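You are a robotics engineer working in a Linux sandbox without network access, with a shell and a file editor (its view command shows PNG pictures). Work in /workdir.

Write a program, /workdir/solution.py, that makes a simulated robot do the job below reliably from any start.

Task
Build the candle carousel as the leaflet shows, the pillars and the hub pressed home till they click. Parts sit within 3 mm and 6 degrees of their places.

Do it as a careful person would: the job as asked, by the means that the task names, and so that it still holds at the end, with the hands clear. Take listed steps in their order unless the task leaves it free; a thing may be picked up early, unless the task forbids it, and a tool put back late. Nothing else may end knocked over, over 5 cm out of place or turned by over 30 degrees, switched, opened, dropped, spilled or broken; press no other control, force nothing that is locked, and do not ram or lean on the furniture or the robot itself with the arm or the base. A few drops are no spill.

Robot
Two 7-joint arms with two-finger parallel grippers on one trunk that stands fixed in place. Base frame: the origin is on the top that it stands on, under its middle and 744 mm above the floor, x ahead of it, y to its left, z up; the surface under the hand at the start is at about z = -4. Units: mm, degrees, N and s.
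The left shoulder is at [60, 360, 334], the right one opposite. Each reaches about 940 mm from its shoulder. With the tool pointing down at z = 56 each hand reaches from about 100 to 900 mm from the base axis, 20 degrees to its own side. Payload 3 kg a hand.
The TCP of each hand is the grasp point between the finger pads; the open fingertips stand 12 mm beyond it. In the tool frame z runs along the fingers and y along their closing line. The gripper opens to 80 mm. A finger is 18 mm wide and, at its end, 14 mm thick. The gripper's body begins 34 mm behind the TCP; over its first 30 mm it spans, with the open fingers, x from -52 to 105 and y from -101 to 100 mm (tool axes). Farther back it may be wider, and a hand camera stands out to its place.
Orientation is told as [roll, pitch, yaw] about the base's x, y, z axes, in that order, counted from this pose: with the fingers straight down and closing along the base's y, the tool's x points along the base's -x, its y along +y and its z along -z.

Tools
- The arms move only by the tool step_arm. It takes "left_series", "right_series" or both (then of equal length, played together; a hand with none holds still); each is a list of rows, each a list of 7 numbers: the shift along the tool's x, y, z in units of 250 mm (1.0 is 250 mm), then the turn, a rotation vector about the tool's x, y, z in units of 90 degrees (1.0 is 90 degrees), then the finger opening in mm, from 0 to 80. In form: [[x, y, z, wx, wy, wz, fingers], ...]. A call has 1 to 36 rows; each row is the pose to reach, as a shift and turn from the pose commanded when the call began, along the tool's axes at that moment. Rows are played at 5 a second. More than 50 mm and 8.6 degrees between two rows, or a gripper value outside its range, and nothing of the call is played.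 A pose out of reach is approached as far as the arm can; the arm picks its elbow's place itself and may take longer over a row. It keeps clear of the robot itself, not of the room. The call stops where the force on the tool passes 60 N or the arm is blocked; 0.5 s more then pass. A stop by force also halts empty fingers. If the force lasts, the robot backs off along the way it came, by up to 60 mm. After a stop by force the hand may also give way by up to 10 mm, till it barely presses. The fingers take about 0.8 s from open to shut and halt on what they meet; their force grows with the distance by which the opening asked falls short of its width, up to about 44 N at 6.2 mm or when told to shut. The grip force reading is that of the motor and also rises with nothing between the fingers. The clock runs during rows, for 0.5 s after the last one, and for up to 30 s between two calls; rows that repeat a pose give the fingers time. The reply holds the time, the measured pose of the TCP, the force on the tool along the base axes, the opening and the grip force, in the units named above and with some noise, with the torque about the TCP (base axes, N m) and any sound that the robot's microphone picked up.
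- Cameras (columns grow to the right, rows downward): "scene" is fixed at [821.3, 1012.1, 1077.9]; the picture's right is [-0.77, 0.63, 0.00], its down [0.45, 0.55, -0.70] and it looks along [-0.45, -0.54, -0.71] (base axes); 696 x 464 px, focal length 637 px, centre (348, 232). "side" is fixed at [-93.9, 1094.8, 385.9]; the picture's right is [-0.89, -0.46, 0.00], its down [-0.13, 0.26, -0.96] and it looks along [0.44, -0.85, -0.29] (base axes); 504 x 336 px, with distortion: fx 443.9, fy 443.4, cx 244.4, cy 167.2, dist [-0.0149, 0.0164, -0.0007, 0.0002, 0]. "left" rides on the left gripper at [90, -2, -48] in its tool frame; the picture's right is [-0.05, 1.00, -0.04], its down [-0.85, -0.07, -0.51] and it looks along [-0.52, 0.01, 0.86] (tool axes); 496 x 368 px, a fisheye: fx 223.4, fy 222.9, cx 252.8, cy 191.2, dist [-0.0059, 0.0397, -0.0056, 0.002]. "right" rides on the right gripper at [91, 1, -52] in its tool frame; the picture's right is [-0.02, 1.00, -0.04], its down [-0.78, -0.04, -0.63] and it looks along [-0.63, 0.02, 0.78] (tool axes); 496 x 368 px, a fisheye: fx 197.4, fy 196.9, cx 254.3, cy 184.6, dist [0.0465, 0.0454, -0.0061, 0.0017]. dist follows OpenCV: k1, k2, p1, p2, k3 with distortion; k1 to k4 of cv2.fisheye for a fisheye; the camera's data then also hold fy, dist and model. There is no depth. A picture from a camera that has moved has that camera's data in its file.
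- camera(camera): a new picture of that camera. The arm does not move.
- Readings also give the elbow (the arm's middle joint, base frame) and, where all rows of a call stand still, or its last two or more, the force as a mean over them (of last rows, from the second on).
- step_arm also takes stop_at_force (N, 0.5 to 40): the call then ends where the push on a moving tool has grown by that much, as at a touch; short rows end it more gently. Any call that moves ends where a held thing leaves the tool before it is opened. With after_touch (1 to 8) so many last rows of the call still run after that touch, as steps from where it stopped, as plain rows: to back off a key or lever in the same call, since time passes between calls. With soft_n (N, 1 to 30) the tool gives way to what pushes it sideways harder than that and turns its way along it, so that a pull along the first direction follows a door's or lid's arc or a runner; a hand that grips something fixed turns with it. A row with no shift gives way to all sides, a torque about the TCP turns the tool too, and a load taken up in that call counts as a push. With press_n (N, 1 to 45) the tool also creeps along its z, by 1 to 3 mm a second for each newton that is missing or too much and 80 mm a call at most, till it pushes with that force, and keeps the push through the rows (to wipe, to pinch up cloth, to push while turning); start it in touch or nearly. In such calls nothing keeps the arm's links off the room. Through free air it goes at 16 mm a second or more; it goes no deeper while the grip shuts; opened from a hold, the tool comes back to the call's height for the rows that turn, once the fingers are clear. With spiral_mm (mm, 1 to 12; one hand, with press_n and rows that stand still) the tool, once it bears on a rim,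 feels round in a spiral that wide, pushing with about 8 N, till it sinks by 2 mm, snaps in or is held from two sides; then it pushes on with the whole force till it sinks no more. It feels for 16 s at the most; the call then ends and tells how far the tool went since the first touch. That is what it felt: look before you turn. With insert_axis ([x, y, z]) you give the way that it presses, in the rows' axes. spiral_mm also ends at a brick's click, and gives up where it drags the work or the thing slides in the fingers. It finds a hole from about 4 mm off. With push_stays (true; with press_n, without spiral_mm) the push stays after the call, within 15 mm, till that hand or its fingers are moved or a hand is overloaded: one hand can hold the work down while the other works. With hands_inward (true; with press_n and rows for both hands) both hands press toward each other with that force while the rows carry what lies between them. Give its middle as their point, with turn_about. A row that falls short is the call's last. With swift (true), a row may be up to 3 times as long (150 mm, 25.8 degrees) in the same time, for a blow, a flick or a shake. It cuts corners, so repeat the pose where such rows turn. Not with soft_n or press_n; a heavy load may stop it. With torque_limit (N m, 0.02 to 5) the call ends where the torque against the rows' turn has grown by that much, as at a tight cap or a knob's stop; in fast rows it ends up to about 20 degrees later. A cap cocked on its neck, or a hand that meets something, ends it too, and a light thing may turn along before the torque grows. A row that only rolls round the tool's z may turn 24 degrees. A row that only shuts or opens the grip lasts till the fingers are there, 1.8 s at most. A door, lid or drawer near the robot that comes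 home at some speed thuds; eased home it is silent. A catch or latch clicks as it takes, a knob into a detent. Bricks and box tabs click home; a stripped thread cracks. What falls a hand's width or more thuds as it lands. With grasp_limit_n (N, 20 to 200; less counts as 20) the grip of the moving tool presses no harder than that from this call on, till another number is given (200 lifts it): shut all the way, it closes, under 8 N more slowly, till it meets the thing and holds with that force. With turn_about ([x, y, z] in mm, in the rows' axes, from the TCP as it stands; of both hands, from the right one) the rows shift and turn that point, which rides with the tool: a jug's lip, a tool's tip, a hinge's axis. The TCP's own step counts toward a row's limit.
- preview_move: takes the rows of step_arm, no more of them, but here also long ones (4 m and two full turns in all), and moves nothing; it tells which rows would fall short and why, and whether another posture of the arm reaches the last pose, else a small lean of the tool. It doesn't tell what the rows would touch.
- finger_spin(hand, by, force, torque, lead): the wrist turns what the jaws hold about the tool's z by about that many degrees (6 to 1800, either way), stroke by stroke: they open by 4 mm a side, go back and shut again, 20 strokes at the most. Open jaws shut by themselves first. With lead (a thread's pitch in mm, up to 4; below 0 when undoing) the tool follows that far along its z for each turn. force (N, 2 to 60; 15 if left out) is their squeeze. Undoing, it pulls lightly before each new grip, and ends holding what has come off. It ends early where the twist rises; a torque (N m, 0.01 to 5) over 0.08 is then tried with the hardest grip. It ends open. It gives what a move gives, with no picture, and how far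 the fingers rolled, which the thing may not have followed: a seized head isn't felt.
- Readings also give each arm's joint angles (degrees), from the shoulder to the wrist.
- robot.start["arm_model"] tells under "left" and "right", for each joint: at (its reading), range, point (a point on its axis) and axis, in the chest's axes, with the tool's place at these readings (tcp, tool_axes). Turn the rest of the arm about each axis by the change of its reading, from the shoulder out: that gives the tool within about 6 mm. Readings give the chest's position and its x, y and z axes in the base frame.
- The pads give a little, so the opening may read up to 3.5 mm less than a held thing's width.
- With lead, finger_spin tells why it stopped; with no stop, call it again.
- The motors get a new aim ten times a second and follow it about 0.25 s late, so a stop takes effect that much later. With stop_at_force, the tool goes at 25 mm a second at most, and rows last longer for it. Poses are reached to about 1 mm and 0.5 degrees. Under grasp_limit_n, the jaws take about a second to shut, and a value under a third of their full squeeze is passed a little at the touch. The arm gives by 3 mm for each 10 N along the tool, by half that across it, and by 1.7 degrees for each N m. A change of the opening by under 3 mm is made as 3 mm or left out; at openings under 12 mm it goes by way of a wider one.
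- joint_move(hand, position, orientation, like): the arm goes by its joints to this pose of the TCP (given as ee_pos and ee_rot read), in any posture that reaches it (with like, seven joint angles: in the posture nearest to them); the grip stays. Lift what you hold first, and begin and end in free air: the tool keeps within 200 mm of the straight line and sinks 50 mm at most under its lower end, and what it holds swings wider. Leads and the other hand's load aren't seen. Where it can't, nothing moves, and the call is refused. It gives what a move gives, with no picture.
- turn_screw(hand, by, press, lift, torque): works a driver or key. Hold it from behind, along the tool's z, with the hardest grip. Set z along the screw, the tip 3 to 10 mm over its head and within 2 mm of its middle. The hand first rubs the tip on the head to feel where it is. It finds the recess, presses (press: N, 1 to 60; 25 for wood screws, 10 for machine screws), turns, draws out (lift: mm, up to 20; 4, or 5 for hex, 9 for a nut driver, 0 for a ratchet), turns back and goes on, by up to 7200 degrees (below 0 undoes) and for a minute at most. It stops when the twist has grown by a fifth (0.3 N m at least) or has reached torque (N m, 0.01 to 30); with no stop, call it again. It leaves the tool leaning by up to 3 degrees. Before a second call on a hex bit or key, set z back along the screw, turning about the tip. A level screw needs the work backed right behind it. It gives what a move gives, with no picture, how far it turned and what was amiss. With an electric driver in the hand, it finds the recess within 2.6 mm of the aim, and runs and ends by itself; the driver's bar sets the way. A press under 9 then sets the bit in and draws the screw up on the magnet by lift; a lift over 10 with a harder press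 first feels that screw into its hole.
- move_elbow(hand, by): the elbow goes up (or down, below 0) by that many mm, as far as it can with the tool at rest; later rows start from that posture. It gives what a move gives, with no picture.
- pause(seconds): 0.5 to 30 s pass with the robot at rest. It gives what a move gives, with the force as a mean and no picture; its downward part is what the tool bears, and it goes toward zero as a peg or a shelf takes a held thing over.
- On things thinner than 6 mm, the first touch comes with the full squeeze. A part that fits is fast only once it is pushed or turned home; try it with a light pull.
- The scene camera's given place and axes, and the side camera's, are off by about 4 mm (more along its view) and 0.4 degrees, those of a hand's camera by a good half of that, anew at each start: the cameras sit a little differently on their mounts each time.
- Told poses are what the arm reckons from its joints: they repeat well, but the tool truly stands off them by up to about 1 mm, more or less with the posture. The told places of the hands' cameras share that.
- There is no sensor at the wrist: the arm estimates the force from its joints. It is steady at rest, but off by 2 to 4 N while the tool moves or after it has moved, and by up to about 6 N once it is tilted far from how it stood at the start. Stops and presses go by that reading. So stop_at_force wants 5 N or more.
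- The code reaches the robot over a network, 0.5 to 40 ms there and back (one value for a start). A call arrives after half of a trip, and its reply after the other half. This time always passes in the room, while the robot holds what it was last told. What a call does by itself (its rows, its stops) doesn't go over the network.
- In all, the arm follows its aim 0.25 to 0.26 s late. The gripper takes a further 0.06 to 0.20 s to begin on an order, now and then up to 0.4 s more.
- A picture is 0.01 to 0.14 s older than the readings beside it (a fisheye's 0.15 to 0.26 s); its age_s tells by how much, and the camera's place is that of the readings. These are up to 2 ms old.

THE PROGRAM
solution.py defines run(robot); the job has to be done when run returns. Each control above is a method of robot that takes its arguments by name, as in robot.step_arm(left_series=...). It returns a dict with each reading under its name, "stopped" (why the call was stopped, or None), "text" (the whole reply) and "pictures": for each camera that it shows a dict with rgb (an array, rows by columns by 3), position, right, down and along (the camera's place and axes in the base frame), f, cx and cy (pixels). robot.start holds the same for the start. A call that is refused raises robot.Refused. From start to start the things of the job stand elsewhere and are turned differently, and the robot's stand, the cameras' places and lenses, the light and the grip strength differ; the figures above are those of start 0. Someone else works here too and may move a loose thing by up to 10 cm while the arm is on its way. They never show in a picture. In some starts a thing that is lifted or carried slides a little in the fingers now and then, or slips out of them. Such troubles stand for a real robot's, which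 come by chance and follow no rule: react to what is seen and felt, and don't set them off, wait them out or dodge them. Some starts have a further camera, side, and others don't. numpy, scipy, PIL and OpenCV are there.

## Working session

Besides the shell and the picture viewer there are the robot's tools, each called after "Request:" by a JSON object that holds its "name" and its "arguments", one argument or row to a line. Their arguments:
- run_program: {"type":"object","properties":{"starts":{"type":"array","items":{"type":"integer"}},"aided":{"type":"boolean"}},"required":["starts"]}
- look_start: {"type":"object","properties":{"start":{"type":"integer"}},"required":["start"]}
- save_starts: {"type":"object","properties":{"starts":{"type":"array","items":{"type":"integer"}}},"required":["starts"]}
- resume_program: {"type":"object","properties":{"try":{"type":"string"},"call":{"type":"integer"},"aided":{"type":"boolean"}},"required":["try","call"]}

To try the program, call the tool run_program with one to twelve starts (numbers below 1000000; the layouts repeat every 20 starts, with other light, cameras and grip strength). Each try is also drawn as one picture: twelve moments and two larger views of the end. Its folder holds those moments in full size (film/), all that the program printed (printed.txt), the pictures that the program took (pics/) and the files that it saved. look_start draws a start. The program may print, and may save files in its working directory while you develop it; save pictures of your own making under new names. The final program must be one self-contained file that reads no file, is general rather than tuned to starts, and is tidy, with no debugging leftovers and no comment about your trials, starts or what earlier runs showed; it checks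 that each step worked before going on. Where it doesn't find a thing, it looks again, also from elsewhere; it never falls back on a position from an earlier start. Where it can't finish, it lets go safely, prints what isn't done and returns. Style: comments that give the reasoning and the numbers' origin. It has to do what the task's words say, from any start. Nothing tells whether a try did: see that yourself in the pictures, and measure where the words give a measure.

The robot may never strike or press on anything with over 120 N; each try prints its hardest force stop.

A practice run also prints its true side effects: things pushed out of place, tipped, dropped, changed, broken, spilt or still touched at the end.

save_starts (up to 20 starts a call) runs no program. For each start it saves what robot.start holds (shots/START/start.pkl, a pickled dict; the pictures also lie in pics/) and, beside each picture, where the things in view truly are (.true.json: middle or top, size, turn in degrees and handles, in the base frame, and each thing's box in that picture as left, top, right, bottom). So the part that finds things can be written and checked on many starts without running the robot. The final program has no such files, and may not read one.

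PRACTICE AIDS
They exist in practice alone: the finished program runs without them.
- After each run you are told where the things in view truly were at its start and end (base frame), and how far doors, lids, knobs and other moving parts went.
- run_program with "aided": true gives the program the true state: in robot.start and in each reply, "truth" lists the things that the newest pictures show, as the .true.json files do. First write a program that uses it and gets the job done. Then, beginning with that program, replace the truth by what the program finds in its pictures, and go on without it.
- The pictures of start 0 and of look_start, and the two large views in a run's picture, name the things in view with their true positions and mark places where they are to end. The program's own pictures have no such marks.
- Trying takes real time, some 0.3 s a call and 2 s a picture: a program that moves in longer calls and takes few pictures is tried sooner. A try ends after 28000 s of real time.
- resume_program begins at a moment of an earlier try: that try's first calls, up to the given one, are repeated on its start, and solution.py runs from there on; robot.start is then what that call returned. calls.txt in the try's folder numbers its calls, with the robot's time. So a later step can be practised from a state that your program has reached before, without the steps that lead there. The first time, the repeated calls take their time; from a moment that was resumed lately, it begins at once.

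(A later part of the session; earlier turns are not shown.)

```bash
cd /workdir && cat dev/x_meet.py; cat dev/t32.py; cat dev/replay.py; cat dev/pics.py; dev/sum.sh 026 6 130
```

```text
def real_run(robot):
    b=Builder(robot); L,R=b.arms
    for a in sorted(b.arms, key=lambda arm: -arm.side * arm.pose[1, 3]): a.park()
    def gapnow(): return L.hand(L.width).distance(apply(inverse(L.pose)@R.pose,R.hand(R.width).skin)).min()
    C=vec(400,0,420)
    tests=[('fig',pose(C,tool_axes(90,-90)),22,pose(C+(0,0,29),tool_axes(90,20)),40),
           ('fig2',pose(C,tool_axes(-90,90)),22,pose(C+(0,0,29),tool_axes(90,35)),40),
           ('face',pose(C,tool_axes(90,-90)),12,pose(C+(0,28,0),tool_axes(-90,-90)),28)]
    for name,TR_,wr,TL,wl in tests:
        try:
            R.grip(wr); L.grip(wl)
            D(name,[q.round() for q in R.chain.postures(TR_)],[q.round() for q in L.chain.postures(TL@pose((0,0,-130)))])
            R.travel(R.chain.postures(TR_)[0]); L.travel(L.chain.postures(TL@pose((0,0,-130)))[0])
            for back in (60,40,25,15,8,0):
                G=TL@pose((0,0,-back))
                if L.hand(wl).distance(apply(inverse(G)@R.pose,R.hand(wr).skin)).min()<1.5: D('too near'); break
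                r=L.line(G,60); D(back,(L.pose-G)[:3,3].round(1),(R.pose-TR_)[:3,3].round(1),round(gapnow(),1),L.force,[l for l in r['text'].split('\n') if not l.startswith(('left','right','clock','chest'))])
            L.look(); R.look()
            L.line(TL@pose((0,0,-130))); L.park()
        except (Failed,IndexError) as e: D('fail',e)
from snapl import load
G,b=load('026_start6',237); globals().update({k:v for k,v in G.items() if k not in('print','run','sys')}); w=b.world
rng=np.random.default_rng(0)
for kind in ('vane','hub','crown','disc','tree','bell','toadstool'):
    s=Shape(SOLIDS[kind]); lo,hi=s.skin.min(0),s.skin.max(0)
    p=rng.uniform(lo,hi,(200000,3)); inside=s.distance(p)<0; com=p[inside].mean(0)
    pts=(s.skin-com)[ConvexHull(s.skin).vertices]; ends=[]
    for d in unit(rng.normal(size=(300,3))):
        for it in range(200):
            c=unit(d+0.05*rng.normal(size=(40,3))); h=(pts@c.T).max(0)
            if h.min()<(pts@d).max(): d=c[h.argmin()]
        ends.append(d)
    from collections import Counter
    key=(lambda d:tuple((d*5).round()/5)) if kind=='vane' else (lambda d:round(np.degrees(np.arccos(-d[2]))/5)*5)
    print(kind,com.round(),[(np.array(k).tolist(),n//3) for k,n in Counter(map(key,ends)).most_common(6)], 'rests',np.array(s.rests).round(1).tolist() if kind=='vane' else sorted({round(np.degrees(np.arccos(-d[2]))) for d in s.rests}))
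"replay(run, own=True): runs the run's own solution.py (or the current src) against its recorded replies; returns its globals"
import os,sys,subprocess,pickle,io,contextlib
os.environ['REPLAY']='1'
class End(BaseException): pass
class Tape:
    class Refused(Exception): pass
    def __init__(s,log,upto): s.log=log; s.start=log[0][2]; s.i=0; s.upto=upto
    def __getattr__(s,name):
        def f(**k):
            s.i+=1
            if s.i>=len(s.log) or s.i>s.upto or s.log[s.i][0]!=name: raise End()
            o=s.log[s.i][2]
            if isinstance(o,str): raise s.Refused(o)
            return o
        return f
def replay(run,upto=1e9,own=True,quiet=True):
    p=f'/workdir/runs/{run}/solution.py'
    if not own:
        tail=[l for l in open(p) if l.startswith('RESUME=')]; p=f'/tmp/rp_{os.getpid()}.py'
        subprocess.run(['python3','/workdir/dev/build.py','out='+p],capture_output=True); open(p,'a').write(''.join(tail))
    G={'__name__':'sol'}; exec(compile(open(p).read(),p,'exec'),G)
    with contextlib.redirect_stdout(io.StringIO() if quiet else sys.stdout):
        try: G['run'](Tape(pickle.load(open(f'/workdir/runs/{run}/log.pkl','rb')),upto-(G['RESUME'][0] if G['RESUME'] else 0)))
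        except End: pass
    return G
"pics.py run:n,n,.. ... -> v/a.png (rotated by 180)"
import sys,pickle,cv2,numpy as np
ims=[]
for a in sys.argv[1:]:
    r,ns=a.split(':'); log=pickle.load(open(f'/workdir/runs/{r}/log.pkl','rb'))
    P={p['n']:p for n,k,o in log if n=='camera' for p in o['pictures'].values()}
    for n in ns.split(','):
        im=P[int(n)]['rgb'][::-1,::-1,::-1].copy(); cv2.putText(im,f'{r} {n}',(3,14),0,.5,(0,255,255)); ims.append(im)
c=min(3,len(ims)); ims+=[0*ims[0]]*(-len(ims)%c)
cv2.imwrite('/workdir/v/a.png',np.vstack([np.hstack(ims[i:i+c]) for i in range(0,len(ims),c)]))
== 026_start1
[914 1029s] !! The carousel is built.
[914 1029s] RETURNED
== 026_start6
[197 273s] !! the toadstool is not where it was
[204 280s] !! toadstool: something was moved
[237 328s] !! toadstool: no hand can take it to its place
[240 364s] !! Not done: no hand can take it to its place; not mounted: toadstool, tree, candle, candle, candle, pillar, pillar, pi
[240 364s] RETURNED
== 026_start7
[77 120s] !! spindle: the fingers shut to 0.0 mm
[96 140s] !! spindle: the fingers touched something on their way down
[110 154s] !! spindle: the fingers shut to 0.0 mm
[113 159s] !! spindle: the spindle does not show where it should be
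[120 166s] !! spindle: no hand can take it to its place
[122 174s] !! Not done: no hand can take it to its place; not mounted: spindle, disc, toadstool, bell, tree, candle, candle, candl
== 026_start11
[409 504s] !! candle: joint_move was refused: it found no way there; nothing moved
[574 672s] !! crown: the fingers touched something on their way down
[589 687s] !! crown: the right arm stopped: out of reach
[963 1115s] !! The carousel is built.
[963 1115s] RETURNED
== 026_start12
[642 739s] !! crown: the fingers shut to 34.8 mm
[1032 1149s] !! The carousel is built.
[1032 1149s] RETURNED
== 026_start13
[141 193s] !! disc: the right arm stopped: out of reach
[298 375s] !! the pillar is not where it was
[305 384s] !! candle: something was moved
[508 604s] !! the leaflet is not where it was
[604 726s] !! pillar: the leaflet was not found again
[606 734s] !! Not done: the leaflet was not found again; not mounted: pillar, crown, hub, vane, vane, vane, vane, vane, vane
== 026_start14
[125 176s] !! check spindle agr 0.23 n 62 in seat [-0.1 -0.3 0. ] lean 0.7 yaw 12.0 | true mid-mine [ 19.7 -215.1 -117.8] foot -13
[134 186s] !! check spindle agr 0.36 n 129 in seat [-0.3 -1.8 -0. ] lean 0.7 yaw 12.0 | true mid-mine [ 19.6 -215.1 -117.8] foot -
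[134 186s] !! spindle: it has not stayed in its place
[151 215s] !! spindle: a close look calls for another plan
[159 227s] !! spindle: the spindle does not show where it should be
[165 235s] !! spindle: no hand can take it to its place
== 026_start15
[576 694s] !! crown: the right arm stopped: out of reach
[951 1112s] !! The carousel is built.
[951 1112s] RETURNED
== 026_start16
[535 627s] !! crown: the right arm stopped: out of reach
[904 1049s] !! The carousel is built.
[904 1049s] RETURNED
== 026_start17
[444 571s] !! candle: joint_move was refused: it found no way there; nothing moved
[446 576s] !! candle: the left arm has no free way
[997 1168s] !! The carousel is built.
[997 1168s] RETURNED
== 026_start18
[62 89s] !! the base is not where it was
[302 403s] !! bell: the fingers touched something on their way down
[626 759s] !! crown: the crown slid in the fingers
[670 802s] !! crown: a close look calls for another plan
[670 802s] !! crown: the right arm has no free way
[679 811s] !! crown: a close look calls for another plan
== 026_start19
[261 358s] !! bell: the tree left the fingers
[301 406s] !! tree: no hand can take it to its place
[304 426s] !! Not done: no hand can take it to its place; not mounted: tree, candle, candle, candle, pillar, pillar, pillar, crown
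[304 426s] RETURNED
```

```bash
cd /workdir && cat > /tmp/e1.py <<'EOF'
import sys; sys.path.insert(0,'/workdir/dev')
from ed import *
sub('k','PATIENCE = 9 ','PATIENCE = 15 ')
span('k','    def build(self):','    def free_vanes','''    def build(self):
        setbacks = fumbles = 0  # since a seat was filled, and since a part was gripped
        while (seats := next(filter(None, map(self.open_seats, STEPS)), None)) or self.tray_way_back:
            try:
                if self.arm.has_slid:
                    self.sight_held(self.arm.look())
                self.lookout.find_lost(self.arm)
                if fumbles > 2:
                    self.put_back()
                    raise Changed("it was put down, as a fresh grip may do better")
                if not seats:
                    self.return_tray()
                elif not self.free_vanes(seats) and self.advance(seats) in seats:
                    setbacks = 0
            except Failed as failure:
                print(f"{seats[0].kind if seats else 'tray'}: {failure}")
                self.arm = self.arm.other if self.arm.other.held else self.arm
                setbacks, fumbles = setbacks + 1, fumbles + 1
                if setbacks > PATIENCE or isinstance(failure, Missing):
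                    raise
            fumbles *= bool(self.arm.held)

''')
span('k','    def next_move(self, seats):','    def sight(self, thing, views):','''    def plan(self, arms, things, seats):
        """The move that takes one of these like parts to a seat, or else to a socket to be gripped anew there."""
        world, kind = self.world, things[0].kind
        goals = [seat for seat in seats if seat.kind == kind]
        # The sockets are free till the pillars come.
        stages = [Seat(kind, world.the("base"), pose(polar(PILLAR_RING, angle, 39.5) * world.scale), 0, 60)
                  for angle in (90, 210, 330)]
        if kind == "disc":  # on the tray the hand can't get low enough for the side grip
            raised = things[0].seat or (things[0].parent and self.source.grip is SIDE_GRIP)
            return plan_move(world, arms, things, *((goals, SIDE_GRIP) if raised else (stages, GRIPS[kind])))
        move = plan_move(world, arms, things, goals, GRIPS[kind])
        if kind in SPOTS and not things[0].staged and not (move.place and move.place.cost < 20):
            return plan_move(world, arms, things, stages, GRIPS[kind])
        return move

    def next_pick(self, seats):
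        moves = []
        for kind in sorted({seat.kind for seat in seats}):
            things = [thing for thing in self.world.all(kind) if thing.seat not in self.seats.values()]
            move = self.plan(self.arms, things, seats)
            if move.pick:
                moves.append(move)
            elif (move := plan_rescue(self.world, self.arms, things[0])).pick:
                return move
        if not moves:
            things[0].lost = things[0].parent is None  # it may lie otherwise than was seen
            raise Failed("no hand can take it")
        # Of the figures, the one with the least room goes first, while the disc is still bare.
        return max(moves, key=lambda move: move.place.cost + move.cost - 3 * move.pick.cost)

    def next_for_held(self, seats):
        """Where the held part goes: to its seat or, if it is held by its foot, into the other hand."""
        arm, thing, move = self.arm, self.arm.held, NO_MOVE
        arm.other.park()
        if not any(self.source.grip is grip for grip in FOOT_GRIPS[thing.kind]):
            move = self.plan([arm], [thing], seats)
        else:
            meetings = meeting_poses(arm)
            while not move.pick and (view := arm.look_from(meetings)):
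                self.sight_held(view)
                move = self.plan([arm.other], [thing], seats)
        if move is NO_MOVE:
            self.put_back()
            raise Changed("it was put down, as this grip leads nowhere")
        return move

    def advance(self, seats):
        """Takes up the next part, or puts the held one in its seat; returns that part or that seat."""
        move = self.next_for_held(seats) if self.arm.held else self.next_pick(seats)
        stand, action = (move.pick, self.pick) if move.pick else (move.place, self.place)
        self.arm = stand.arm
        try:
            if not self.arm.other.held:
                self.arm.other.park()
            action(stand, move.grip)
        except Failed as failure:
            if not isinstance(failure, (Changed, Slipped)):
                self.world.failures.append(stand.tool)
                if move.pick and stand.subject.parent is None:
                    stand.subject.lost = True
            raise
        return stand.subject

''')
sub('k','''        self.failures = []  # tool poses at which something went wrong
''','')
sub('k','plan_tray_grip(self.world, arm, path, self.failures)','plan_tray_grip(self.world, arm, path)')
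sub('g','''        self.surveyed = False
''','''        self.surveyed = False
        self.failures = []  # tool poses at which something went wrong
''')
p='/workdir/src/i_plan.py'; s=open(p).read()
s=s.replace('for T in failures)','for T in arm.world.failures)').replace(', failures)',')'); open(p,'w').write(s)
sub('i','def plan_tray_path(','''def meeting_poses(arm):
    """Yields tool poses, over the carousel, at which the held part points to the other hand as far as the fingers do."""
    foot = -arm.held.local[:3, 2]
    facing, half = np.copysign(1, foot[0]), angle_between(foot, UP) / 2
    for more, swing in product((0, 20, -20), (0, 30, -30)):
        yield pose((400, 0, 400), tool_axes(swing - 90 * arm.side * facing, -facing * min(half + more, 85)))


def plan_tray_path(''')
span('k','    def sight(self, thing, views):','    @staticmethod\n    def enter','''    def sight(self, thing, views):
        """Corrects the pose of a thing, after that of what it is mounted on."""
        if thing.seat:
            self.sight(thing.parent, views)
        if thing.seat or thing.kind == "base":
            seen = self.world.sight_mounted(thing, views)
        else:
            seen = self.world.sight_loose(thing.kind, views, thing.pose, [thing])
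        if seen.agreement > (0.4 if thing.kind == "spindle" else 0.5):
            thing.pose = seen.pose
        elif seen.count > 100 or not (thing.seat or thing.kind == "base"):  # a held part may hide all of it
            if thing.seat and not thing.seat.depth:
                thing.attach(None)
            thing.lost = thing.parent is None
            raise Failed(f"the {thing.kind} does not show where it should be")
        return seen

    def sight_held(self, view, doubted=False):
        """Corrects the part's pose in the fingers."""
        arm, thing, taken = self.arm, self.arm.held, view.tool @ self.source.local
        views, others = [view], [*self.world.solids(), (view.hand, view.tool)]

        def fit(guess, doubt):
            return Sighting([(thing.shape, np.eye(4))], views, guess, doubt, others, view.tool)

        def merit(seen):
            """The pictures and the opening must both agree."""
            x, y, z = apply(inverse(view.tool) @ seen.pose, thing.shape.skin).T
            pinched = y[(np.abs(x) < 10) & (z > -9) & (z < 13)]
            return seen.agreement - 0.2 * (not len(pinched) or not -2 < np.ptp(pinched) - arm.width < 6)

        def as_taken():
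            """One view tells little along its own line, and the part's height was well known when it was taken."""
            return fit(taken, (1, 0.7, 0.4, 0.7, 1.5, 4))

        def as_slid():
            """It may have slid down or turned, but only between the flat pads."""
            down = view.tool[:3, :3] @ unit(-view.tool[2, :3] * (1, 0, 1))
            hunted = (hunt(thing.shape, views, shifted(taken, down * slide), (2.5, 0, 3, 0, 5, 0), view.tool, others)
                      for slide in range(0, 37, 6))
            return max((fit(T, (2, 0.7, 2, 0.7, 3, 4)) for T in (taken, *hunted)), key=merit)

        seen, doubted = as_taken(), doubted or arm.has_slid
        if not doubted and (merit(seen) < 0.85 or norm((seen.pose - taken)[:3, 3]) > 2):
            doubted = merit(seen) < 0.6 or merit(as_slid()) > merit(seen) + 0.06
        if doubted:
            views += arm.other.look_around(thing.middle, 200, sides=(0,), slant=50)
            arm.other.park()
            seen, slid = as_taken(), as_slid()
            if merit(slid) > merit(seen) + 0.04 * (not arm.has_slid):
                seen, self.source = slid, self.source._replace(local=inverse(view.tool) @ slid.pose)
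        arm.known_width = arm.width
        if seen.agreement < (0.4 if thing.kind == "spindle" else 0.5):
            raise Failed(f"the {thing.kind} does not show in the fingers as it was taken")
        thing.local, view.load[0] = inverse(view.tool) @ seen.pose, (thing.shape, seen.pose)
        return seen

    def take_hold(self, stand, grip):
        """Comes down on a thing, with a look from above and one from its side, and shuts the fingers on it."""
        arm, thing = stand.arm, stand.subject
        arm.grip(grip.opening)
        arm.travel(stand.posture)
        views = [self.lookout.watch(arm)] + ([arm.other.look()] if arm.other.held else [])
        self.sight(thing, views)
        goal, above = thing.pose @ stand.grasp, arm.pose
        stand.confirm(goal)
        arm.move(shifted(goal, 0.7 * (above - stand.tool)[:3, 3]))
        try:
            if arm.feel(goal) > 2:
                raise Failed("the fingers touched something on their way down")
            views.append(arm.look())
            self.sight(thing, views)
            arm.settle(thing.pose @ stand.grasp)
            arm.grip(0)
            # Under the full squeeze the pads give by up to 3.5 mm.
            if not -5 < arm.width - grip.width * self.world.scale < 2 or arm.width < 2:
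                raise Failed(f"the fingers shut to {arm.width:.1f} mm")
        except Failed:
            arm.grip(grip.opening)
            arm.move(above)
            raise

    def pick(self, stand, grip):
        arm, giver, thing = stand.arm, stand.arm.other, stand.subject
        self.take_hold(stand, grip)
        self.source = Source(grip, stand.posture, thing.pose, thing.seat, inverse(arm.pose) @ thing.pose)
        handed, way_out = giver.held, thing.pose[:3, 2] if lean_of(thing.pose) < 7 else UP
        thing.attach(arm)
        arm.known_width = arm.width
        if handed:
            self.source = self.source._replace(posture=None, pose=pose(thing.pose[:3, 3]))
            giver.grip(giver.width + 10)
            giver.move(giver.pose @ pose((0, 0, -HAND_GAP)), 80)
        else:
            arm.move(shifted(arm.pose, way_out * (30 if thing.kind in RACKED else 8)), 50)

    def put_back(self):
        """Sets the held part down: where it stood or, if it had fallen, where there is more room."""
        arm, thing, source = self.arm, self.arm.held, self.source
        fallen = not source.seat and self.world.is_fallen(thing.kind, source.pose)
        rest = fallen and plan_rest(self.world, arm, source.pose).place
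        if not rest and source.posture is None:
            raise Failed("there is no room to put it down")
        arm.other.park()
        if rest or norm((thing.pose - source.pose)[:2, 3]) > 10:
            arm.travel((rest or source).posture)
        above = arm.pose
        if fallen:
            arm.feel(shifted(rest.tool if rest else source.pose @ inverse(thing.local), -2 * UP), 15)
        else:
            self.enter(arm, shifted(source.pose, UP * (27 if thing.kind in RACKED else 12)), shifted(source.pose, -UP))
        thing.attach(source.seat and source.seat.owner, source.seat)
        arm.grip(arm.width + 16)
        arm.move(above)
        thing.lost = fallen  # it may roll

''')
sub('i','rise = 130 if giver.held','rise = HAND_GAP if giver.held')
sub('i','EASY_REACH = 300','HAND_GAP = 130  # from this far apart one hand goes straight to the other\nEASY_REACH = 300')
sub('k','self.sight_held(arm, views[0])','self.sight_held(views[0])')
sub('k','self.sight_held(arm, views[-1])','self.sight_held(views[-1])')
span('k','        above, arm.heard = arm.pose, set()','        thing.staged = not seat.depth','''        try:
            self.insert(seat, over, threaded)
        except Slipped as failure:
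            print(failure)  # from so near it has most likely dropped into its seat
        unpressed, thing.lost = thing.lost and thing.kind in TIGHT, False
''')
sub('k','''        self.check(thing, views)
''','''        self.check(thing, views, unpressed)
''')
sub('k','    def sits_right(self','''    def insert(self, seat, over, threaded):
        """Takes the held part from just over its seat all the way in, or back up."""
        arm, thing = self.arm, self.arm.held
        above, arm.heard = arm.pose, set()
        if threaded and thing.kind != "hub":
            self.enter(arm, over(seat.depth + 2.5, 1), over(seat.depth - 22, 1))
            # Once the tip is through, the part stands the spindle upright.
            for height, speed in ((seat.depth - 24, 12), (15, 25)):
                if arm.feel(over(height) @ inverse(thing.local), speed) > 3:
                    arm.move(above, 50)
                    raise Failed("it caught on the spindle")
            self.enter(arm, over(14), over(-1.5))
        else:
            self.enter(arm, over(seat.depth + 2.5, threaded), over(-1.5))
        if seat.height_of(thing) < seat.depth - 3 and (thing.kind in TIGHT or seat.height_of(thing) > 1.5):
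            self.press(arm, seat)
        if arm.heard & CLICKS:
            return
        if seat.height_of(thing) > 2.5:  # or it is home, and has slid in the fingers
            self.sight_held(arm.look(), doubted=True)
        if (short := seat.height_of(thing)) > 2.5:
            arm.move(above, 50)
            raise Failed(f"it stopped {short:.1f} mm above its place")
        if thing.kind in CLICKING:
            self.flaws.append(f"a {thing.kind} was pressed with {HARDEST_PRESS} N, but no click was heard")

    def sits_right(self''')
span('k','    def check(self, thing, views):','        else:\n            thing.attach(None)\n            thing.lost = True','''    def check(self, thing, views, unpressed):
        """A part that isn't fast in its seat, not even as seen from other sides, is to be taken up again."""
        right, seen = self.sits_right(thing, views)
        if not right:
            right, seen = self.sits_right(thing, views + self.arm.look_around(thing.middle, 170))
        shows = seen.agreement > 0.45
        if not unpressed and (right or (shows and not thing.seat.depth)):
            return
        if not unpressed and (thing.kind in CLICKING or (shows and thing.kind in THREADED)):
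            self.flaws.append(f"a {thing.kind} does not show right in its place")  # pulling at it would lift the rest
        elif shows:
            owner = thing.seat.owner
            thing.pose, thing.seat = seen.pose, Seat(thing.kind, owner, inverse(owner.pose) @ seen.pose, 0, 360)
            raise Failed("it does not sit right")
''')
sub('h','''        self.move(goal @ inverse(carried), 100)
        for _ in range(3):
            miss = goal[:3, 3] - (self.pose @ carried)[:3, 3]
            if norm(miss[:2]) < 0.25 and abs(miss[2]) < 0.6:
''','''        free = self.force
        self.move(goal @ inverse(carried), 100)
        for _ in range(3):
            miss = goal[:3, 3] - (self.pose @ carried)[:3, 3]
            if (norm(miss[:2]) < 0.25 and abs(miss[2]) < 0.6) or norm(self.force - free) > 9:
''')
sub('h','''        return np.vstack([self.fixtures(), other + (0, 0, 0, BERTH)])
''','''        load = self.other.held.skin if self.other.held else np.zeros((0, 3))
        return np.vstack([self.fixtures(), other + (0, 0, 0, BERTH), np.c_[load, np.zeros(len(load))]])
''')
H='/workdir/dev/hooks.py'
span(H,"@wrapm(Builder,'sight_held')","@wrapm(Arm,'feel')",'''@wrapm(Builder,'sight_held')
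def _(old,s,view,*a,**k):
    arm=s.arm; th=arm.held; T=th.local; S=None
    try: S=old(s,view,*a,**k); return S
    finally:
        S=S or Sighting.last; keep('held '+th.kind,S); L=inverse(view.tool)@S.pose; M=L@inverse(T)
        D('  held' if len(S.views)<2 else '!! side',th.kind,f'agr {S.agreement:.2f} n {S.count} tcp',M[:3,3].round(1),'rot',turn_of(M[:3,:3]).round(1),'foot',(L-T)[:3,3].round(1),'w',arm.width,TR(th))
''')
sub(H," s.in_hand=k.get('in_hand');","")
sub(H,"[(s,dict(tray_way_back=None))]","[(s,dict(tray_way_back=None)),(w,dict(failures=[]))]")
sub(H,"""    w.resize(w.scale)
    if not""","""    w.resize(w.scale)
    if s.source:
        for g in [SIDE_GRIP,*sum(FOOT_GRIPS.values(),[])]:
            if repr(g)==repr(s.source.grip): s.source=s.source._replace(grip=g)
    if not""")
EOF
python3 /tmp/e1.py && python3 dev/build.py && grep -n failures src/*.py; grep -n "in_hand" dev/*.py | cut -c1-150
```

```text
2382 lines
src/g_world.py:72:        self.failures = []  # tool poses at which something went wrong
src/i_plan.py:79:                self.cost += 10 * sum(np.abs((self.tool - T) / (1, 1, 1, 50)).max() < 0.4 for T in arm.world.failures)
src/k_build.py:171:                self.world.failures.append(stand.tool)
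dev/show.py:8:            im=overlay(v,[(l,v.tool@S.pose if S.in_hand else S.pose) for l in S.lines if l.view is v],400)
```

```bash
cd /workdir && cat > /tmp/e2.py <<'EOF'
import sys; sys.path.insert(0,'/workdir/dev')
from ed import *
sub('k','if fumbles > 2:','if fumbles % 4 == 3:')
sub('k','''            move = self.plan(self.arms, things, seats)
            if move.pick:
                moves.append(move)
            elif (move := plan_rescue(self.world, self.arms, things[0])).pick:
''','''            fallen = [thing for thing in things if not thing.seat and self.world.is_fallen(kind, thing.pose)]
            if (move := self.plan(self.arms, things, seats)).pick:
                moves.append(move)
            elif fallen and (move := plan_rescue(self.world, self.arms, fallen[0])).pick:
''')
sub('k','''            things[0].lost = things[0].parent is None  # it may lie otherwise than was seen
''','''            thing = (fallen or things)[0]
            thing.lost = thing.parent is None  # it may lie otherwise than was seen
''')
sub('/workdir/dev/show.py','v.tool@S.pose if S.in_hand else S.pose','S.pose')
EOF
python3 /tmp/e2.py; cat > dev/t33.py <<'EOF'
import sys,time
from snapl import load
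for a in sys.argv[1:]:
    r,n=a.split(':'); G,b=load(r,int(n)); globals().update({k:v for k,v in G.items() if k not in('print','run','sys')}); w=b.world
    seats=next(filter(None,map(b.open_seats,STEPS))); t=time.time()
    print(a,[(th.kind,P(th.pose)) for th in w.things if not th.parent and w.is_fallen(th.kind,th.pose)])
    try:
        m=b.next_pick(seats); print(round(m.cost,1),m.grip[:3],[(e.arm.name,e.tool[:3,3].round(),e.tool[:3,2].round(2),e.posture.round(),round(e.cost,1)) for e in (m.pick,m.place) if e],m.pick.subject.kind)
    except Failed as e: print('F',e)
    print(time.time()-t)
EOF
cd dev && python3 t33.py 026_start19:301 026_start19:267 026_start6:237
```

```text
026_start19:301 [('crown', '[ 374.2 -153.1    4.2] lean 8.1 yaw 61.9'), ('tree', '[362.6 417.5  16.6] lean 101.9 yaw -155.2')]
3.0 ((0, 0, 3.5), 22, 42) [('left', array([361., 420.,  16.]), array([-0.17,  0.26, -0.95]), array([-15.,   4.,   4., 164., -42.,  26., -29.]), np.float64(0.5))] tree
0.44208431243896484
026_start19:267 [('crown', '[ 374.2 -153.1    4.2] lean 8.1 yaw 61.9'), ('tree', '[362.6 417.5  16.6] lean 101.9 yaw -155.2')]
3.0 ((0, 0, 3.5), 22, 42) [('left', array([361., 420.,  16.]), array([-0.17,  0.26, -0.95]), array([-15.,   4.,   4., 164., -42.,  26., -29.]), np.float64(0.5))] tree
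1.285940170288086
026_start6:237 [('toadstool', '[226.7 269.1   7.8] lean 77.8 yaw 143.7')]
25.4 ((0, 0, np.float64(24.0)), np.float64(48.0), np.float64(64.0)) [('left', array([218., 248.,  15.]), array([-0.43,  0.15, -0.89]), array([ 37.,  -1.,  -5., 170.,   8.,  38.,  -4.]), np.float64(7.5))] toadstool
1.2844836711883545
```

```bash
cd /workdir && python3 dev/build.py resume=026_start19:267 stop=candle && ls runs | tail -3
```

```text
2383 lines
026_start6
026_start7
027_start0
```

Request:
{"name": "resume_program", "arguments": {
  "try": "026_start19",
  "call": 267,
  "aided": true
}}

```text
start 19: the program ran to its end; ended at 502 s after 107 calls; force stops 0; side effects: the hand isn't clear of cc spindle; picture: runs/028_start19/film.png
truly, at the start (base frame, mm): carousel base middle [334.0, 26.0, 18.0], turned -101.0 degrees; spindle middle [515.0, 238.0, 106.0], turned -97.0 degrees; carousel disc middle [293.0, 279.0, 18.0], turned -22.0 degrees; fir tree middle [377.0, 405.0, 31.0], turned 164.0 degrees; toadstool middle [277.0, 374.0, 24.0], turned 114.0 degrees; wooden bell middle [283.0, 484.0, 25.0], turned -125.0 degrees; three-armed crown middle [375.0, -169.0, 15.0], turned -88.0 degrees; vane middle [213.0, -406.0, 25.0], turned -90.0 degrees; vane middle [262.0, -406.0, 25.0], turned -90.0 degrees; vane middle [311.0, -406.0, 25.0], turned -90.0 degrees; vane middle [360.0, -405.0, 25.0], turned -90.0 degrees; vane middle [408.0, -405.0, 25.0], turned -90.0 degrees; vane middle [457.0, -405.0, 25.0], turned -90.0 degrees; small red candle middle [438.0, 386.0, 37.0], turned -97.0 degrees; small red candle middle [432.0, 339.0, 37.0], turned -153.0 degrees; small red candle middle [426.0, 293.0, 37.0], turned -17.0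 degrees
truly, at the end (base frame, mm): carousel base middle [334.0, 26.0, 18.0], turned -101.0 degrees; spindle middle [334.0, 26.0, 123.0], turned -131.0 degrees; carousel disc middle [333.0, 26.0, 63.0], turned -97.0 degrees; fir tree middle [300.0, 31.0, 83.0], turned 176.0 degrees; toadstool middle [347.0, -6.0, 76.0], turned -9.0 degrees; wooden bell middle [354.0, 53.0, 77.0], turned -73.0 degrees; three-armed crown middle [375.0, -169.0, 15.0], turned -88.0 degrees; vane middle [213.0, -406.0, 25.0], turned -90.0 degrees; vane middle [262.0, -406.0, 25.0], turned -90.0 degrees; vane middle [311.0, -406.0, 25.0], turned -90.0 degrees; vane middle [360.0, -405.0, 25.0], turned -90.0 degrees; vane middle [408.0, -405.0, 25.0], turned -90.0 degrees; vane middle [457.0, -405.0, 25.0], turned -90.0 degrees; small red candle middle [438.0, 386.0, 37.0], turned -97.0 degrees; small red candle middle [432.0, 339.0, 37.0], turned -153.0 degrees; small red candle middle [426.0, 293.0, 37.0], turned -17.0 degrees
```

```bash
cd /workdir && sed 's/  */ /g' runs/028_start19/printed.txt | cut -c1-190 | head -40
```

```text
[267 0s] PICK tree left [361. 420. 16.] yaw -58 tilt 18 cost 0.5 q [-15. 4. 4. 164. -42. 26. -29.] cpu 2
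[271 374s] sight tree agr 0.95 n 146 d [ 1.1 -0. -1.5] rot [ 4.4 -0.2 0.7] | true mid-mine [-1.8 1.1 -0.7] foot -11.0 tilt 101 yaw -114.0
[273 377s] >> step_arm stopped in row 7 (left hand): the force on the tool changed by as much as was asked; the commanded pose now lies on the row's line, as far along as the tool got []
[274 378s] >> step_arm stopped in row 1 (left hand): the force on the tool changed by as much as was asked; the commanded pose now lies on the row's line, as far along as the tool got []
[274 378s] feel miss [-0.3 -0.2 2.2] dF [ 1.8 0.3 -0.1]
[275 379s] !! bell: the fingers touched something on their way down
[282 386s] search tree {} [] 0.3s
[282 386s] PICK tree left [362. 420. 14.] yaw -58 tilt -8 cost 0.8 q [ -0. 4. -5. 167. 47. 13. -110.] cpu 4
[285 392s] sight tree agr 0.96 n 171 d [-0.2 0.6 3.6] rot [-0.6 -0.3 -0.5] | true mid-mine [-0.7 0.5 -1.9] foot -11.0 tilt 101 yaw -114.0
[287 395s] feel miss [-0.5 0.6 -0.4] dF [ 0.1 -0.5 1.3]
[289 396s] sight tree agr 0.96 n 350 d [-0.2 0.5 0.6] rot [-1.5 1.2 -0.3] | true mid-mine [-0.5 0.1 -2.2] foot -11.0 tilt 101 yaw -114.0
[293 400s] width 20.2 exp 21.6
[298 408s] held tree agr 0.94 n 175 tcp [ 0.1 -0.1 0.1] rot [ 0. 0.3 -0.3] foot [ 0.1 -0.1 0.1] w 20.2 | true mid-mine [-0.8 -1.4 -1.9] foot 384.0 tilt 46 yaw -76.0
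[298 408s] PICK tree right [400. -22. 420.] yaw -112 tilt 55 cost 2.0 q [ 29. -50. -7. 156. 61. 51. 115.] cpu 5
[305 417s] sight tree agr 0.92 n 212 d [-0.3 -0. -0.5] rot [ 0.2 -1.9 1.8] | true mid-mine [-0.4 -1.1 -1.3] foot 384.0 tilt 46 yaw -76.0
[307 422s] feel miss [-0. -0. -0.1] dF [-1.6 -1.7 1.3]
[309 423s] sight tree agr 0.73 n 333 d [-0.1 0.1 -0.4] rot [ 0.4 -2.2 2.2] | true mid-mine [-0.4 -1.1 -0.7] foot 384.0 tilt 46 yaw -76.0
[316 431s] width 22.3 exp 22.3
[318 436s] PLACE tree right [302. 29. 87.] yaw 140 tilt 17 cost 4.6 q [ 60. 9. 1. 143. -31. 34. -52.] cpu 5
[323 445s] held tree agr 0.91 n 94 tcp [-1.9 0.1 -0.6] rot [0. 0. 0.3] foot [-1.9 0. -0.6] w 22.3 | true mid-mine [ 0.9 -0.5 0. ] foot 89.0 tilt 4 yaw 174.0
[323 445s] sight base agr 0.94 n 468 d [-0.4 0.2 -0. ] rot [-0. 0. 0.] | true mid-mine [-0. 0.1 -8.6] foot -4.0 tilt 0 yaw -101.0
[323 445s] sight disc agr 0.74 n 604 d [-0.4 0.3 0.5] rot [-0.3 -0.2 -0. ] in seat [0.1 0. 0.4] lean 3.5 yaw -119.2 | true mid-mine [-0.5 0. -0.4] foot 43.0 tilt 4 yaw -100.0
[329 450s] held tree agr 0.93 n 94 tcp [-0.1 -0. 0. ] rot [0. 0.4 0.2] foot [ 0.1 -0.1 0.1] w 22.1 | true mid-mine [ 0.4 -0.3 0.1] foot 72.0 tilt 3 yaw 174.0
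[329 450s] sight base agr 0.95 n 953 d [ 0. 0.2 -0. ] rot [-0. 0. -0.] | true mid-mine [-0. -0. -8.6] foot -4.0 tilt 0 yaw -101.0
[329 450s] sight disc agr 0.72 n 1199 d [ 0. 0.2 -0.1] rot [ 0. -0.1 0. ] in seat [0.1 0. 0.3] lean 3.4 yaw -119.2 | true mid-mine [-0.5 -0.2 -0.3] foot 43.0 tilt 4 yaw -100.0
[333 455s] feel miss [-0.9 -0.4 -0.5] dF [ 0.1 -0.7 -0.8]
[337 458s] sight base agr 0.95 n 471 d [-0.1 0.1 -0. ] rot [-0. 0. -0.] | true mid-mine [ 0.1 -0.1 -8.6] foot -4.0 tilt 0 yaw -101.0
[337 458s] sight disc agr 0.65 n 662 d [ 0.2 -0.6 0. ] rot [-0.7 -1.8 1.8] in seat [ 0.2 -0.7 0.3] lean 2.5 yaw -117.2 | true mid-mine [-0.2 0.2 -0.3] foot 44.0 tilt 3 yaw -99.0
[337 458s] check tree agr 0.79 n 77 in seat [ 0. -0.5 -0.4] lean 0.5 yaw 114.0 | true mid-mine [-0.1 0.2 -0.8] foot 52.0 tilt 3 yaw 175.0
[337 458s] sight base agr 0.95 n 470 d [-0. -0. -0.] rot [-0. 0. 0.] | true mid-mine [ 0.1 -0.1 -8.6] foot -4.0 tilt 0 yaw -101.0
[337 458s] sight spindle agr 0.85 n 47 d [ 0.5 0.1 -0. ] rot [ 0.7 -0.5 0. ] in seat [ 0.4 -0. -1. ] lean 1.2 yaw -0.0 | true mid-mine [ 0.8 -1.2 -0.6] foot 17.0 tilt 2 yaw -131.0
[340 467s] PICK bell left [283. 483. 39.] yaw 30 tilt 20 cost 0.0 q [-29. -6. -0. 169. 0. 37. 1.] cpu 9
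[344 471s] sight bell agr 0.93 n 41 d [ 1.5 0.9 -0.1] rot [-0. -0. -0.] | true mid-mine [-0.8 -1.3 -0.3] foot 1.0 tilt 0 yaw -125.0
[346 474s] feel miss [ 0.4 -0.1 0.4] dF [ 1.7 -0.5 -1.2]
[348 475s] sight bell agr 0.94 n 149 d [0. 0.2 0.3] rot [-0. 0. -0.] | true mid-mine [-0.8 -1.6 -0.6] foot 1.0 tilt 0 yaw -125.0
[354 480s] width 17.6 exp 19.6
[354 480s] PLACE bell left [356. 50. 92.] yaw 81 tilt 17 cost 8.9 q [ 50. 3. -2. 154. 47. 18. 86.] cpu 10
[359 488s] held bell agr 0.89 n 75 tcp [ 1.3 -0.4 0.6] rot [0.1 0.2 0.7] foot [ 1.4 -0.6 0.6] w 17.3 | true mid-mine [-0.4 0.9 -2.3] foot 86.0 tilt 3 yaw -73.0
[359 488s] sight base agr 0.94 n 398 d [ 0.8 -0.1 0. ] rot [-0. -0. -0.] | true mid-mine [-0.7 0. -8.6] foot -4.0 tilt 0 yaw -101.0
[359 488s] sight disc agr 0.64 n 639 d [ 0.6 0.1 -0.2] rot [-0.1 -0.1 -0. ] in seat [ 0.1 -0.4 0.1] lean 2.4 yaw -117.3 | true mid-mine [-0.7 0.1 -0.1] foot 44.0 tilt 3 yaw -99.0
```

View /workdir/runs/028_start19/film.png

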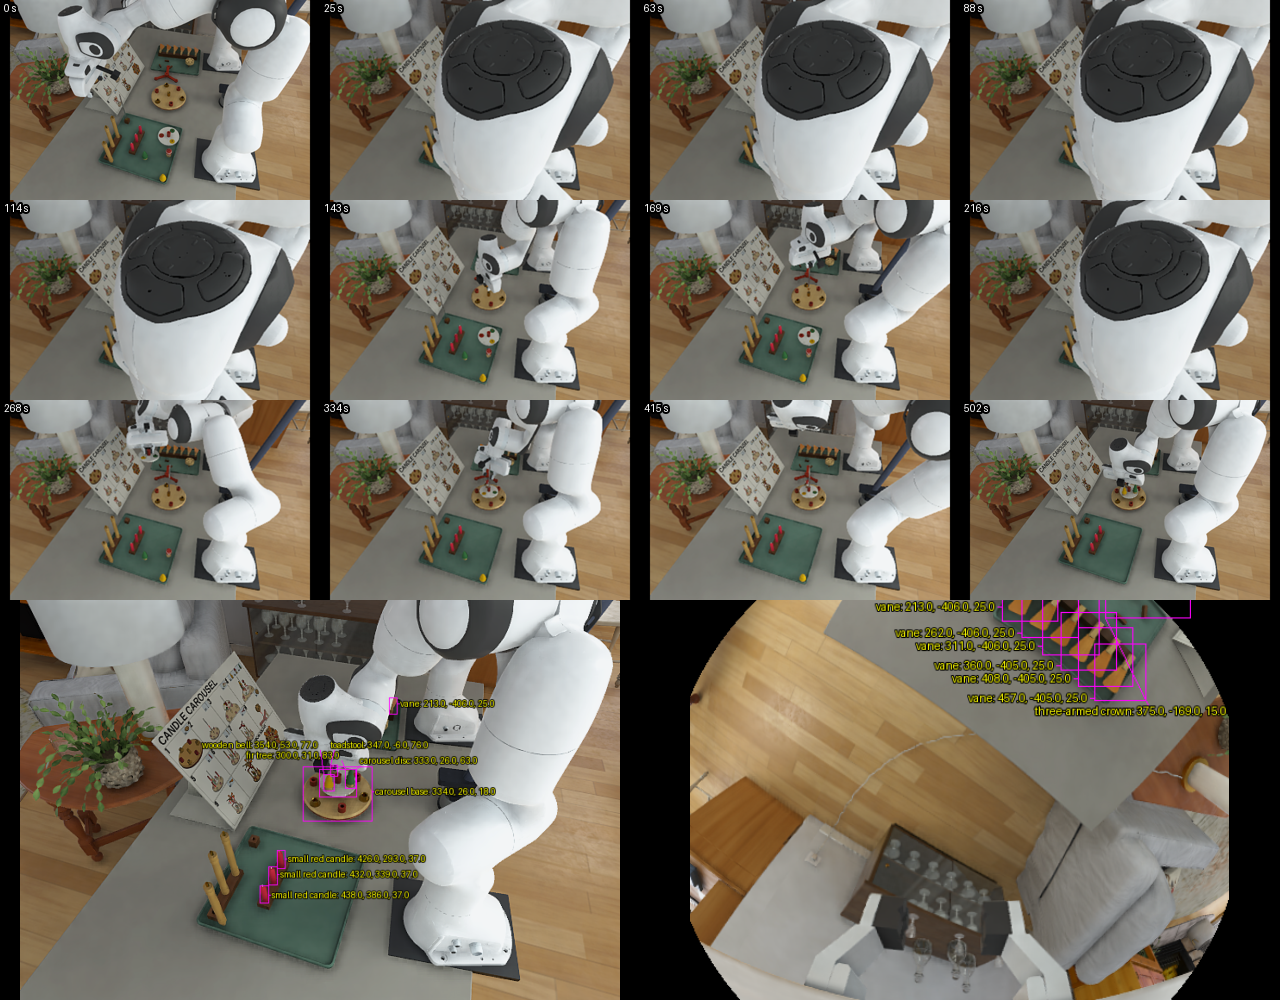

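```bash
cd /workdir && cat > /tmp/e3.py <<'EOF'
import sys; sys.path.insert(0,'/workdir/dev')
from ed import *
sub('k','''            if arm.feel(goal) > 2:
                raise Failed("the fingers touched something on their way down")
            views.append(arm.look())
            self.sight(thing, views)
            arm.settle(thing.pose @ stand.grasp)
''','''            short = arm.feel(goal)
            if short > (5 if lean_of(thing.pose) > 45 else 2):  # beside a lying part they may meet its ground
                raise Failed("the fingers touched something on their way down")
            views.append(arm.look())
            self.sight(thing, views)
            goal = thing.pose @ stand.grasp
            if short > 1.2:
                goal[2, 3] = max(goal[2, 3], arm.pose[2, 3])
            arm.settle(goal)
''')
EOF
python3 /tmp/e3.py; cat > dev/pp.sh <<'EOF'
#!/bin/bash
# pp.sh RUN [lines] [width] : the main lines
grep -v "sight base\|sight disc\|sight spindle\|>> step_arm stopped in row" /workdir/runs/$1/printed.txt | sed 's/  */ /g; s/true mid-mine//' | cut -c1-${3:-160} | head -${2:-50}
EOF
chmod +x dev/pp.sh; python3 dev/build.py resume=026_start6:237 stop=candle
```

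```text
2387 lines
```

Request:
{"name": "resume_program", "arguments": {
  "try": "026_start6",
  "call": 237,
  "aided": true
}}

```text
start 6: the program ran to its end; ended at 399 s after 62 calls; force stops 0; side effects: none; picture: runs/029_start6/film.png
truly, at the start (base frame, mm): carousel base middle [302.0, 40.0, 18.0], turned -74.0 degrees; spindle middle [466.0, 223.0, 104.0], turned -90.0 degrees; carousel disc middle [261.0, 242.0, 17.0], turned 22.0 degrees; fir tree middle [307.0, 369.0, 31.0], turned -127.0 degrees; toadstool middle [247.0, 323.0, 24.0], turned -1.0 degrees; wooden bell middle [223.0, 421.0, 25.0], turned 6.0 degrees; three-armed crown middle [354.0, -256.0, 22.0], turned -67.0 degrees; vane middle [248.0, -459.0, 25.0], turned -69.0 degrees; vane middle [293.0, -441.0, 25.0], turned -69.0 degrees; vane middle [338.0, -424.0, 25.0], turned -69.0 degrees; vane middle [382.0, -406.0, 25.0], turned -69.0 degrees; vane middle [427.0, -389.0, 24.0], turned -69.0 degrees; vane middle [472.0, -371.0, 24.0], turned -69.0 degrees; small red candle middle [346.0, 367.0, 36.0], turned -148.0 degrees; small red candle middle [372.0, 314.0, 36.0], turned -140.0 degrees; small red candle middle [372.0, 268.0, 36.0], turned 19.0 degrees
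truly, at the end (base frame, mm): carousel base middle [302.0, 40.0, 18.0], turned -74.0 degrees; spindle middle [299.0, 39.0, 121.0], turned -124.0 degrees; carousel disc middle [301.0, 40.0, 62.0], turned 44.0 degrees; fir tree middle [306.0, 370.0, 31.0], turned -128.0 degrees; toadstool middle [229.0, 240.0, 13.0], turned -20.0 degrees; wooden bell middle [267.0, 31.0, 75.0], turned -125.0 degrees; three-armed crown middle [354.0, -256.0, 22.0], turned -67.0 degrees; vane middle [248.0, -459.0, 25.0], turned -69.0 degrees; vane middle [293.0, -441.0, 25.0], turned -69.0 degrees; vane middle [338.0, -424.0, 25.0], turned -69.0 degrees; vane middle [382.0, -406.0, 25.0], turned -69.0 degrees; vane middle [427.0, -389.0, 24.0], turned -69.0 degrees; vane middle [472.0, -371.0, 24.0], turned -69.0 degrees; small red candle middle [345.0, 368.0, 36.0], turned -148.0 degrees; small red candle middle [371.0, 314.0, 36.0], turned -140.0 degrees; small red candle middle [370.0, 268.0, 36.0], turned 19.0 degrees
```

```bash
cd /workdir && dev/pp.sh 029_start6
```

```text
[237 0s] PICK toadstool left [218. 248. 15.] yaw -26 tilt 27 cost 7.5 q [ 37. -1. -5. 170. 8. 38. -4.] cpu 2
[243 336s] sight toadstool agr 0.76 n 179 d [ 2. -0.3 1.7] rot [ 3.1 0. -1.8] |  [-0.7 0.2 -0.3] foot -7.0 tilt 83 yaw -19.0
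[246 340s] feel miss [ 1.1 -0.6 3.1] dF [-0.5 0.8 -1.1]
[248 341s] sight toadstool agr 0.76 n 435 d [ 0.1 -0.1 0.1] rot [ 1.6 2.8 -0.9] |  [-0.7 0.2 -0.3] foot -7.0 tilt 83 yaw -19.0
[252 345s] width 46.9 exp 46.3
[254 348s] feel miss [ 0.8 -0.4 1.8] dF [0.6 0. 3.3]
[256 350s] !! toadstool: it was put down, as this grip leads nowhere
[263 357s] search toadstool {} [] 0.9s
[263 357s] PICK toadstool left [215. 247. 20.] yaw -23 tilt 26 cost 10.3 q [ 36. -2. -7. 171. 14. 39. -10.] cpu 5
[267 364s] sight toadstool agr 0.84 n 172 d [ 1.7 -1. 1.2] rot [-0.8 -2.7 -0.5] |  [-0.5 0.2 -0.4] foot -7.0 tilt 84 yaw -20.0
[269 366s] feel miss [0. 0.2 0.1] dF [ 0.5 1.4 -0.7]
[271 367s] sight toadstool agr 0.84 n 398 d [-0.1 -0.2 -0.2] rot [-0.8 -2.3 0.4] |  [-0.5 0.5 -0.1] foot -7.0 tilt 84 yaw -20.0
[274 371s] width 45.5 exp 46.3
[277 375s] !! toadstool: joint_move was refused: it found no way there; nothing moved
[278 375s] !! toadstool: joint_move was refused: it found no way there; nothing moved
[279 375s] !! toadstool: joint_move was refused: it found no way there; nothing moved
[280 375s] !! toadstool: joint_move was refused: it found no way there; nothing moved
[281 375s] !! toadstool: joint_move was refused: it found no way there; nothing moved
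[282 375s] !! toadstool: joint_move was refused: it found no way there; nothing moved
[283 375s] !! toadstool: joint_move was refused: it found no way there; nothing moved
[284 375s] !! toadstool: joint_move was refused: it found no way there; nothing moved
[285 375s] !! toadstool: joint_move was refused: it found no way there; nothing moved
[286 375s] !! toadstool: joint_move was refused: it found no way there; nothing moved
[287 375s] !! toadstool: joint_move was refused: it found no way there; nothing moved
[288 375s] !! toadstool: joint_move was refused: it found no way there; nothing moved
[289 375s] !! toadstool: joint_move was refused: it found no way there; nothing moved
[290 375s] !! toadstool: joint_move was refused: it found no way there; nothing moved
[291 375s] !! toadstool: joint_move was refused: it found no way there; nothing moved
[294 387s] feel miss [ 0.7 -0.1 3.8] dF [-0.3 -1.6 4.6]
[299 399s] !! Not done: joint_move was refused: it found no way there; nothing moved; not mounted: toadstool, tree, candle, candle, candle, pillar, pillar, pill
[299 399s] RETURNED
 
```

```bash
cd /workdir && cat > dev/t34.py <<'EOF'
import pickle,glob,sys,numpy as np
np.set_printoptions(suppress=True,linewidth=200)
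for f in sorted(sum([glob.glob(f'/workdir/runs/{p}*/log.pkl') for p in sys.argv[1:]],[])):
    log=pickle.load(open(f,'rb')); last=None; prev=None
    for n,k,o in log:
        if isinstance(o,str):
            if k!=prev and n=='joint_move':
                h=k['hand']; oth='left' if h=='right' else 'right'
                print(f.split('/')[-2],h,o[:60],'\n  from',np.round(last[h+'_ee_pos']),np.round(last[h+'_joint angles']),'\n  to  ',np.round(k['position']),np.round(k['like']),np.round(last[oth+'_ee_pos']))
            prev=k
        elif 'left_ee_pos' in o: last=o
EOF
python3 dev/t34.py 029 026 02[0-5]
```

```text
026_start11 right it found no way there; nothing moved 
  from [329. 224. 181.] [ 62.  25.   5. 108.  -8.  45. -84.] 
  to   [345. 349. 186.] [  69.   38.   -1.   95.   -8.   23. -165.] [241. 690. 470.]
026_start17 right it found no way there; nothing moved 
  from [ 672. -340.  384.] [ -4.   4.   7. 108.  -7.  58. -76.] 
  to   [366. 352. 182.] [  67.   41.    0.   86.  -12.   34. -152.] [240. 690. 469.]
029_start6 left it found no way there; nothing moved 
  from [227. 237. 109.] [148.  56. -98. 171.  66.  78. -42.] 
  to   [ 86. 214.  95.] [113.  13. -47. 161.  24.  74. -56.] [ 240. -690.  470.]
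029_start6 left it found no way there; nothing moved 
  from [227. 237. 109.] [148.  56. -98. 171.  66.  78. -42.] 
  to   [ 84. 198. 106.] [113.  12. -47. 159.  24.  78. -57.] [ 240. -690.  470.]
```

```bash
cd /workdir && cat > /tmp/e4.py <<'EOF'
import sys; sys.path.insert(0,'/workdir/dev')
from ed import *
sub('i','on the bare table between the base and the robot."""','on the bare table before or behind the base."""')
sub('i','for angle in (165, 180, 195)]','for angle in (-15, 0, 15, 165, 180, 195)]')
sub('h','''        self._hands = {}
''','''        self.barred = np.zeros((0, 4))  # balls round the points to which the robot found no way
        self._hands = {}
''')
sub('h','np.vstack([self.fixtures(), other +','np.vstack([self.fixtures(), self.barred, other +')
span('h','''            joints = first + (last - first) * leg / legs''','''    @property
    def is_parked''','''            self.swing(first + (last - first) * leg / legs)
        self.barred = self.barred[:0]
        if down:
            self.move(down)

    def swing(self, joints):
        T = self.chain.forward(joints)[0]
        angles = Rotation.from_matrix(T[:3, :3] @ FINGERS_DOWN).as_euler("xyz", degrees=True)
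        try:
            reply = self.call("joint_move", hand=self.name, position=T[:3, 3].tolist(),
                              orientation=angles.tolist(), like=joints.tolist())
        except Refused:
            self.barred = np.vstack([self.barred, (*T[:3, 3], 40)])
            raise
        self.expect_arrival(reply, T)

''')
sub('h','raise Failed(f"{control} was refused','raise Refused(f"{control} was refused')
sub('b','class Changed(Failed):','''class Refused(Failed):
    """The robot did not take a call."""


class Changed(Failed):''')
EOF
python3 /tmp/e4.py; python3 dev/calls.py 029_start6 left 263 277 | cut -c1-170; python3 dev/build.py resume=026_start6:237 stop=candle
```

```text
264 step_ 329.4 222.9 167.8 F 1.0 -0.3 2.8 w 62.7 q 25 -1 -2 146 8 74 7 [0.0, 0.0, 0.0]
265 joint 240.9 242.8 69.8 F 2.4 -2.1 2.1 w 62.7 q 28 -2 1 170 15 39 -10 
266 pause 240.9 242.9 69.6 F 2.4 -2.0 2.1 w 62.7 q 28 -2 1 170 15 39 -10 
268 step_ 234.5 243.2 55.7 F 1.6 -1.7 2.8 w 62.7 q 29 0 2 173 18 32 -12 [-0.7, -0.5, 15.4]
269 step_ 216.2 246.1 20.8 F 2.1 -0.3 2.1 w 62.7 q 30 9 5 173 27 22 -18 [2.1, -0.5, 39.5]
270 pause 216.3 246.0 21.0 F 2.2 -0.4 2.1 w 62.7 q 30 9 5 173 27 22 -18 
272 step_ 215.7 245.7 20.7 F 1.1 -0.3 3.0 w 65.0 q 39 9 -1 174 36 20 -23 [0.1, -0.3, 0.7]
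273 step_ 215.5 245.8 20.1 F 0.8 0.3 2.1 w 45.5 q 39 9 0 174 37 20 -24 [0.0, 0.0, 0.0]
274 step_ 215.7 245.8 27.9 F 1.0 0.7 -0.5 w 45.5 q 66 8 -26 174 42 24 -27 [2.9, -1.0, -7.4]
275 step_ 215.5 245.1 67.8 F 0.6 -0.2 0.7 w 45.5 q 143 52 -86 172 75 72 -46 [14.4, -5.0, -37.0]
276 step_ 227.1 237.1 109.2 F 0.3 0.5 -0.5 w 45.5 q 148 56 -98 171 66 78 -42 [0.8, -8.0, -42.2]
277 joint_move it found no way there; nothing moved
2400 lines
```

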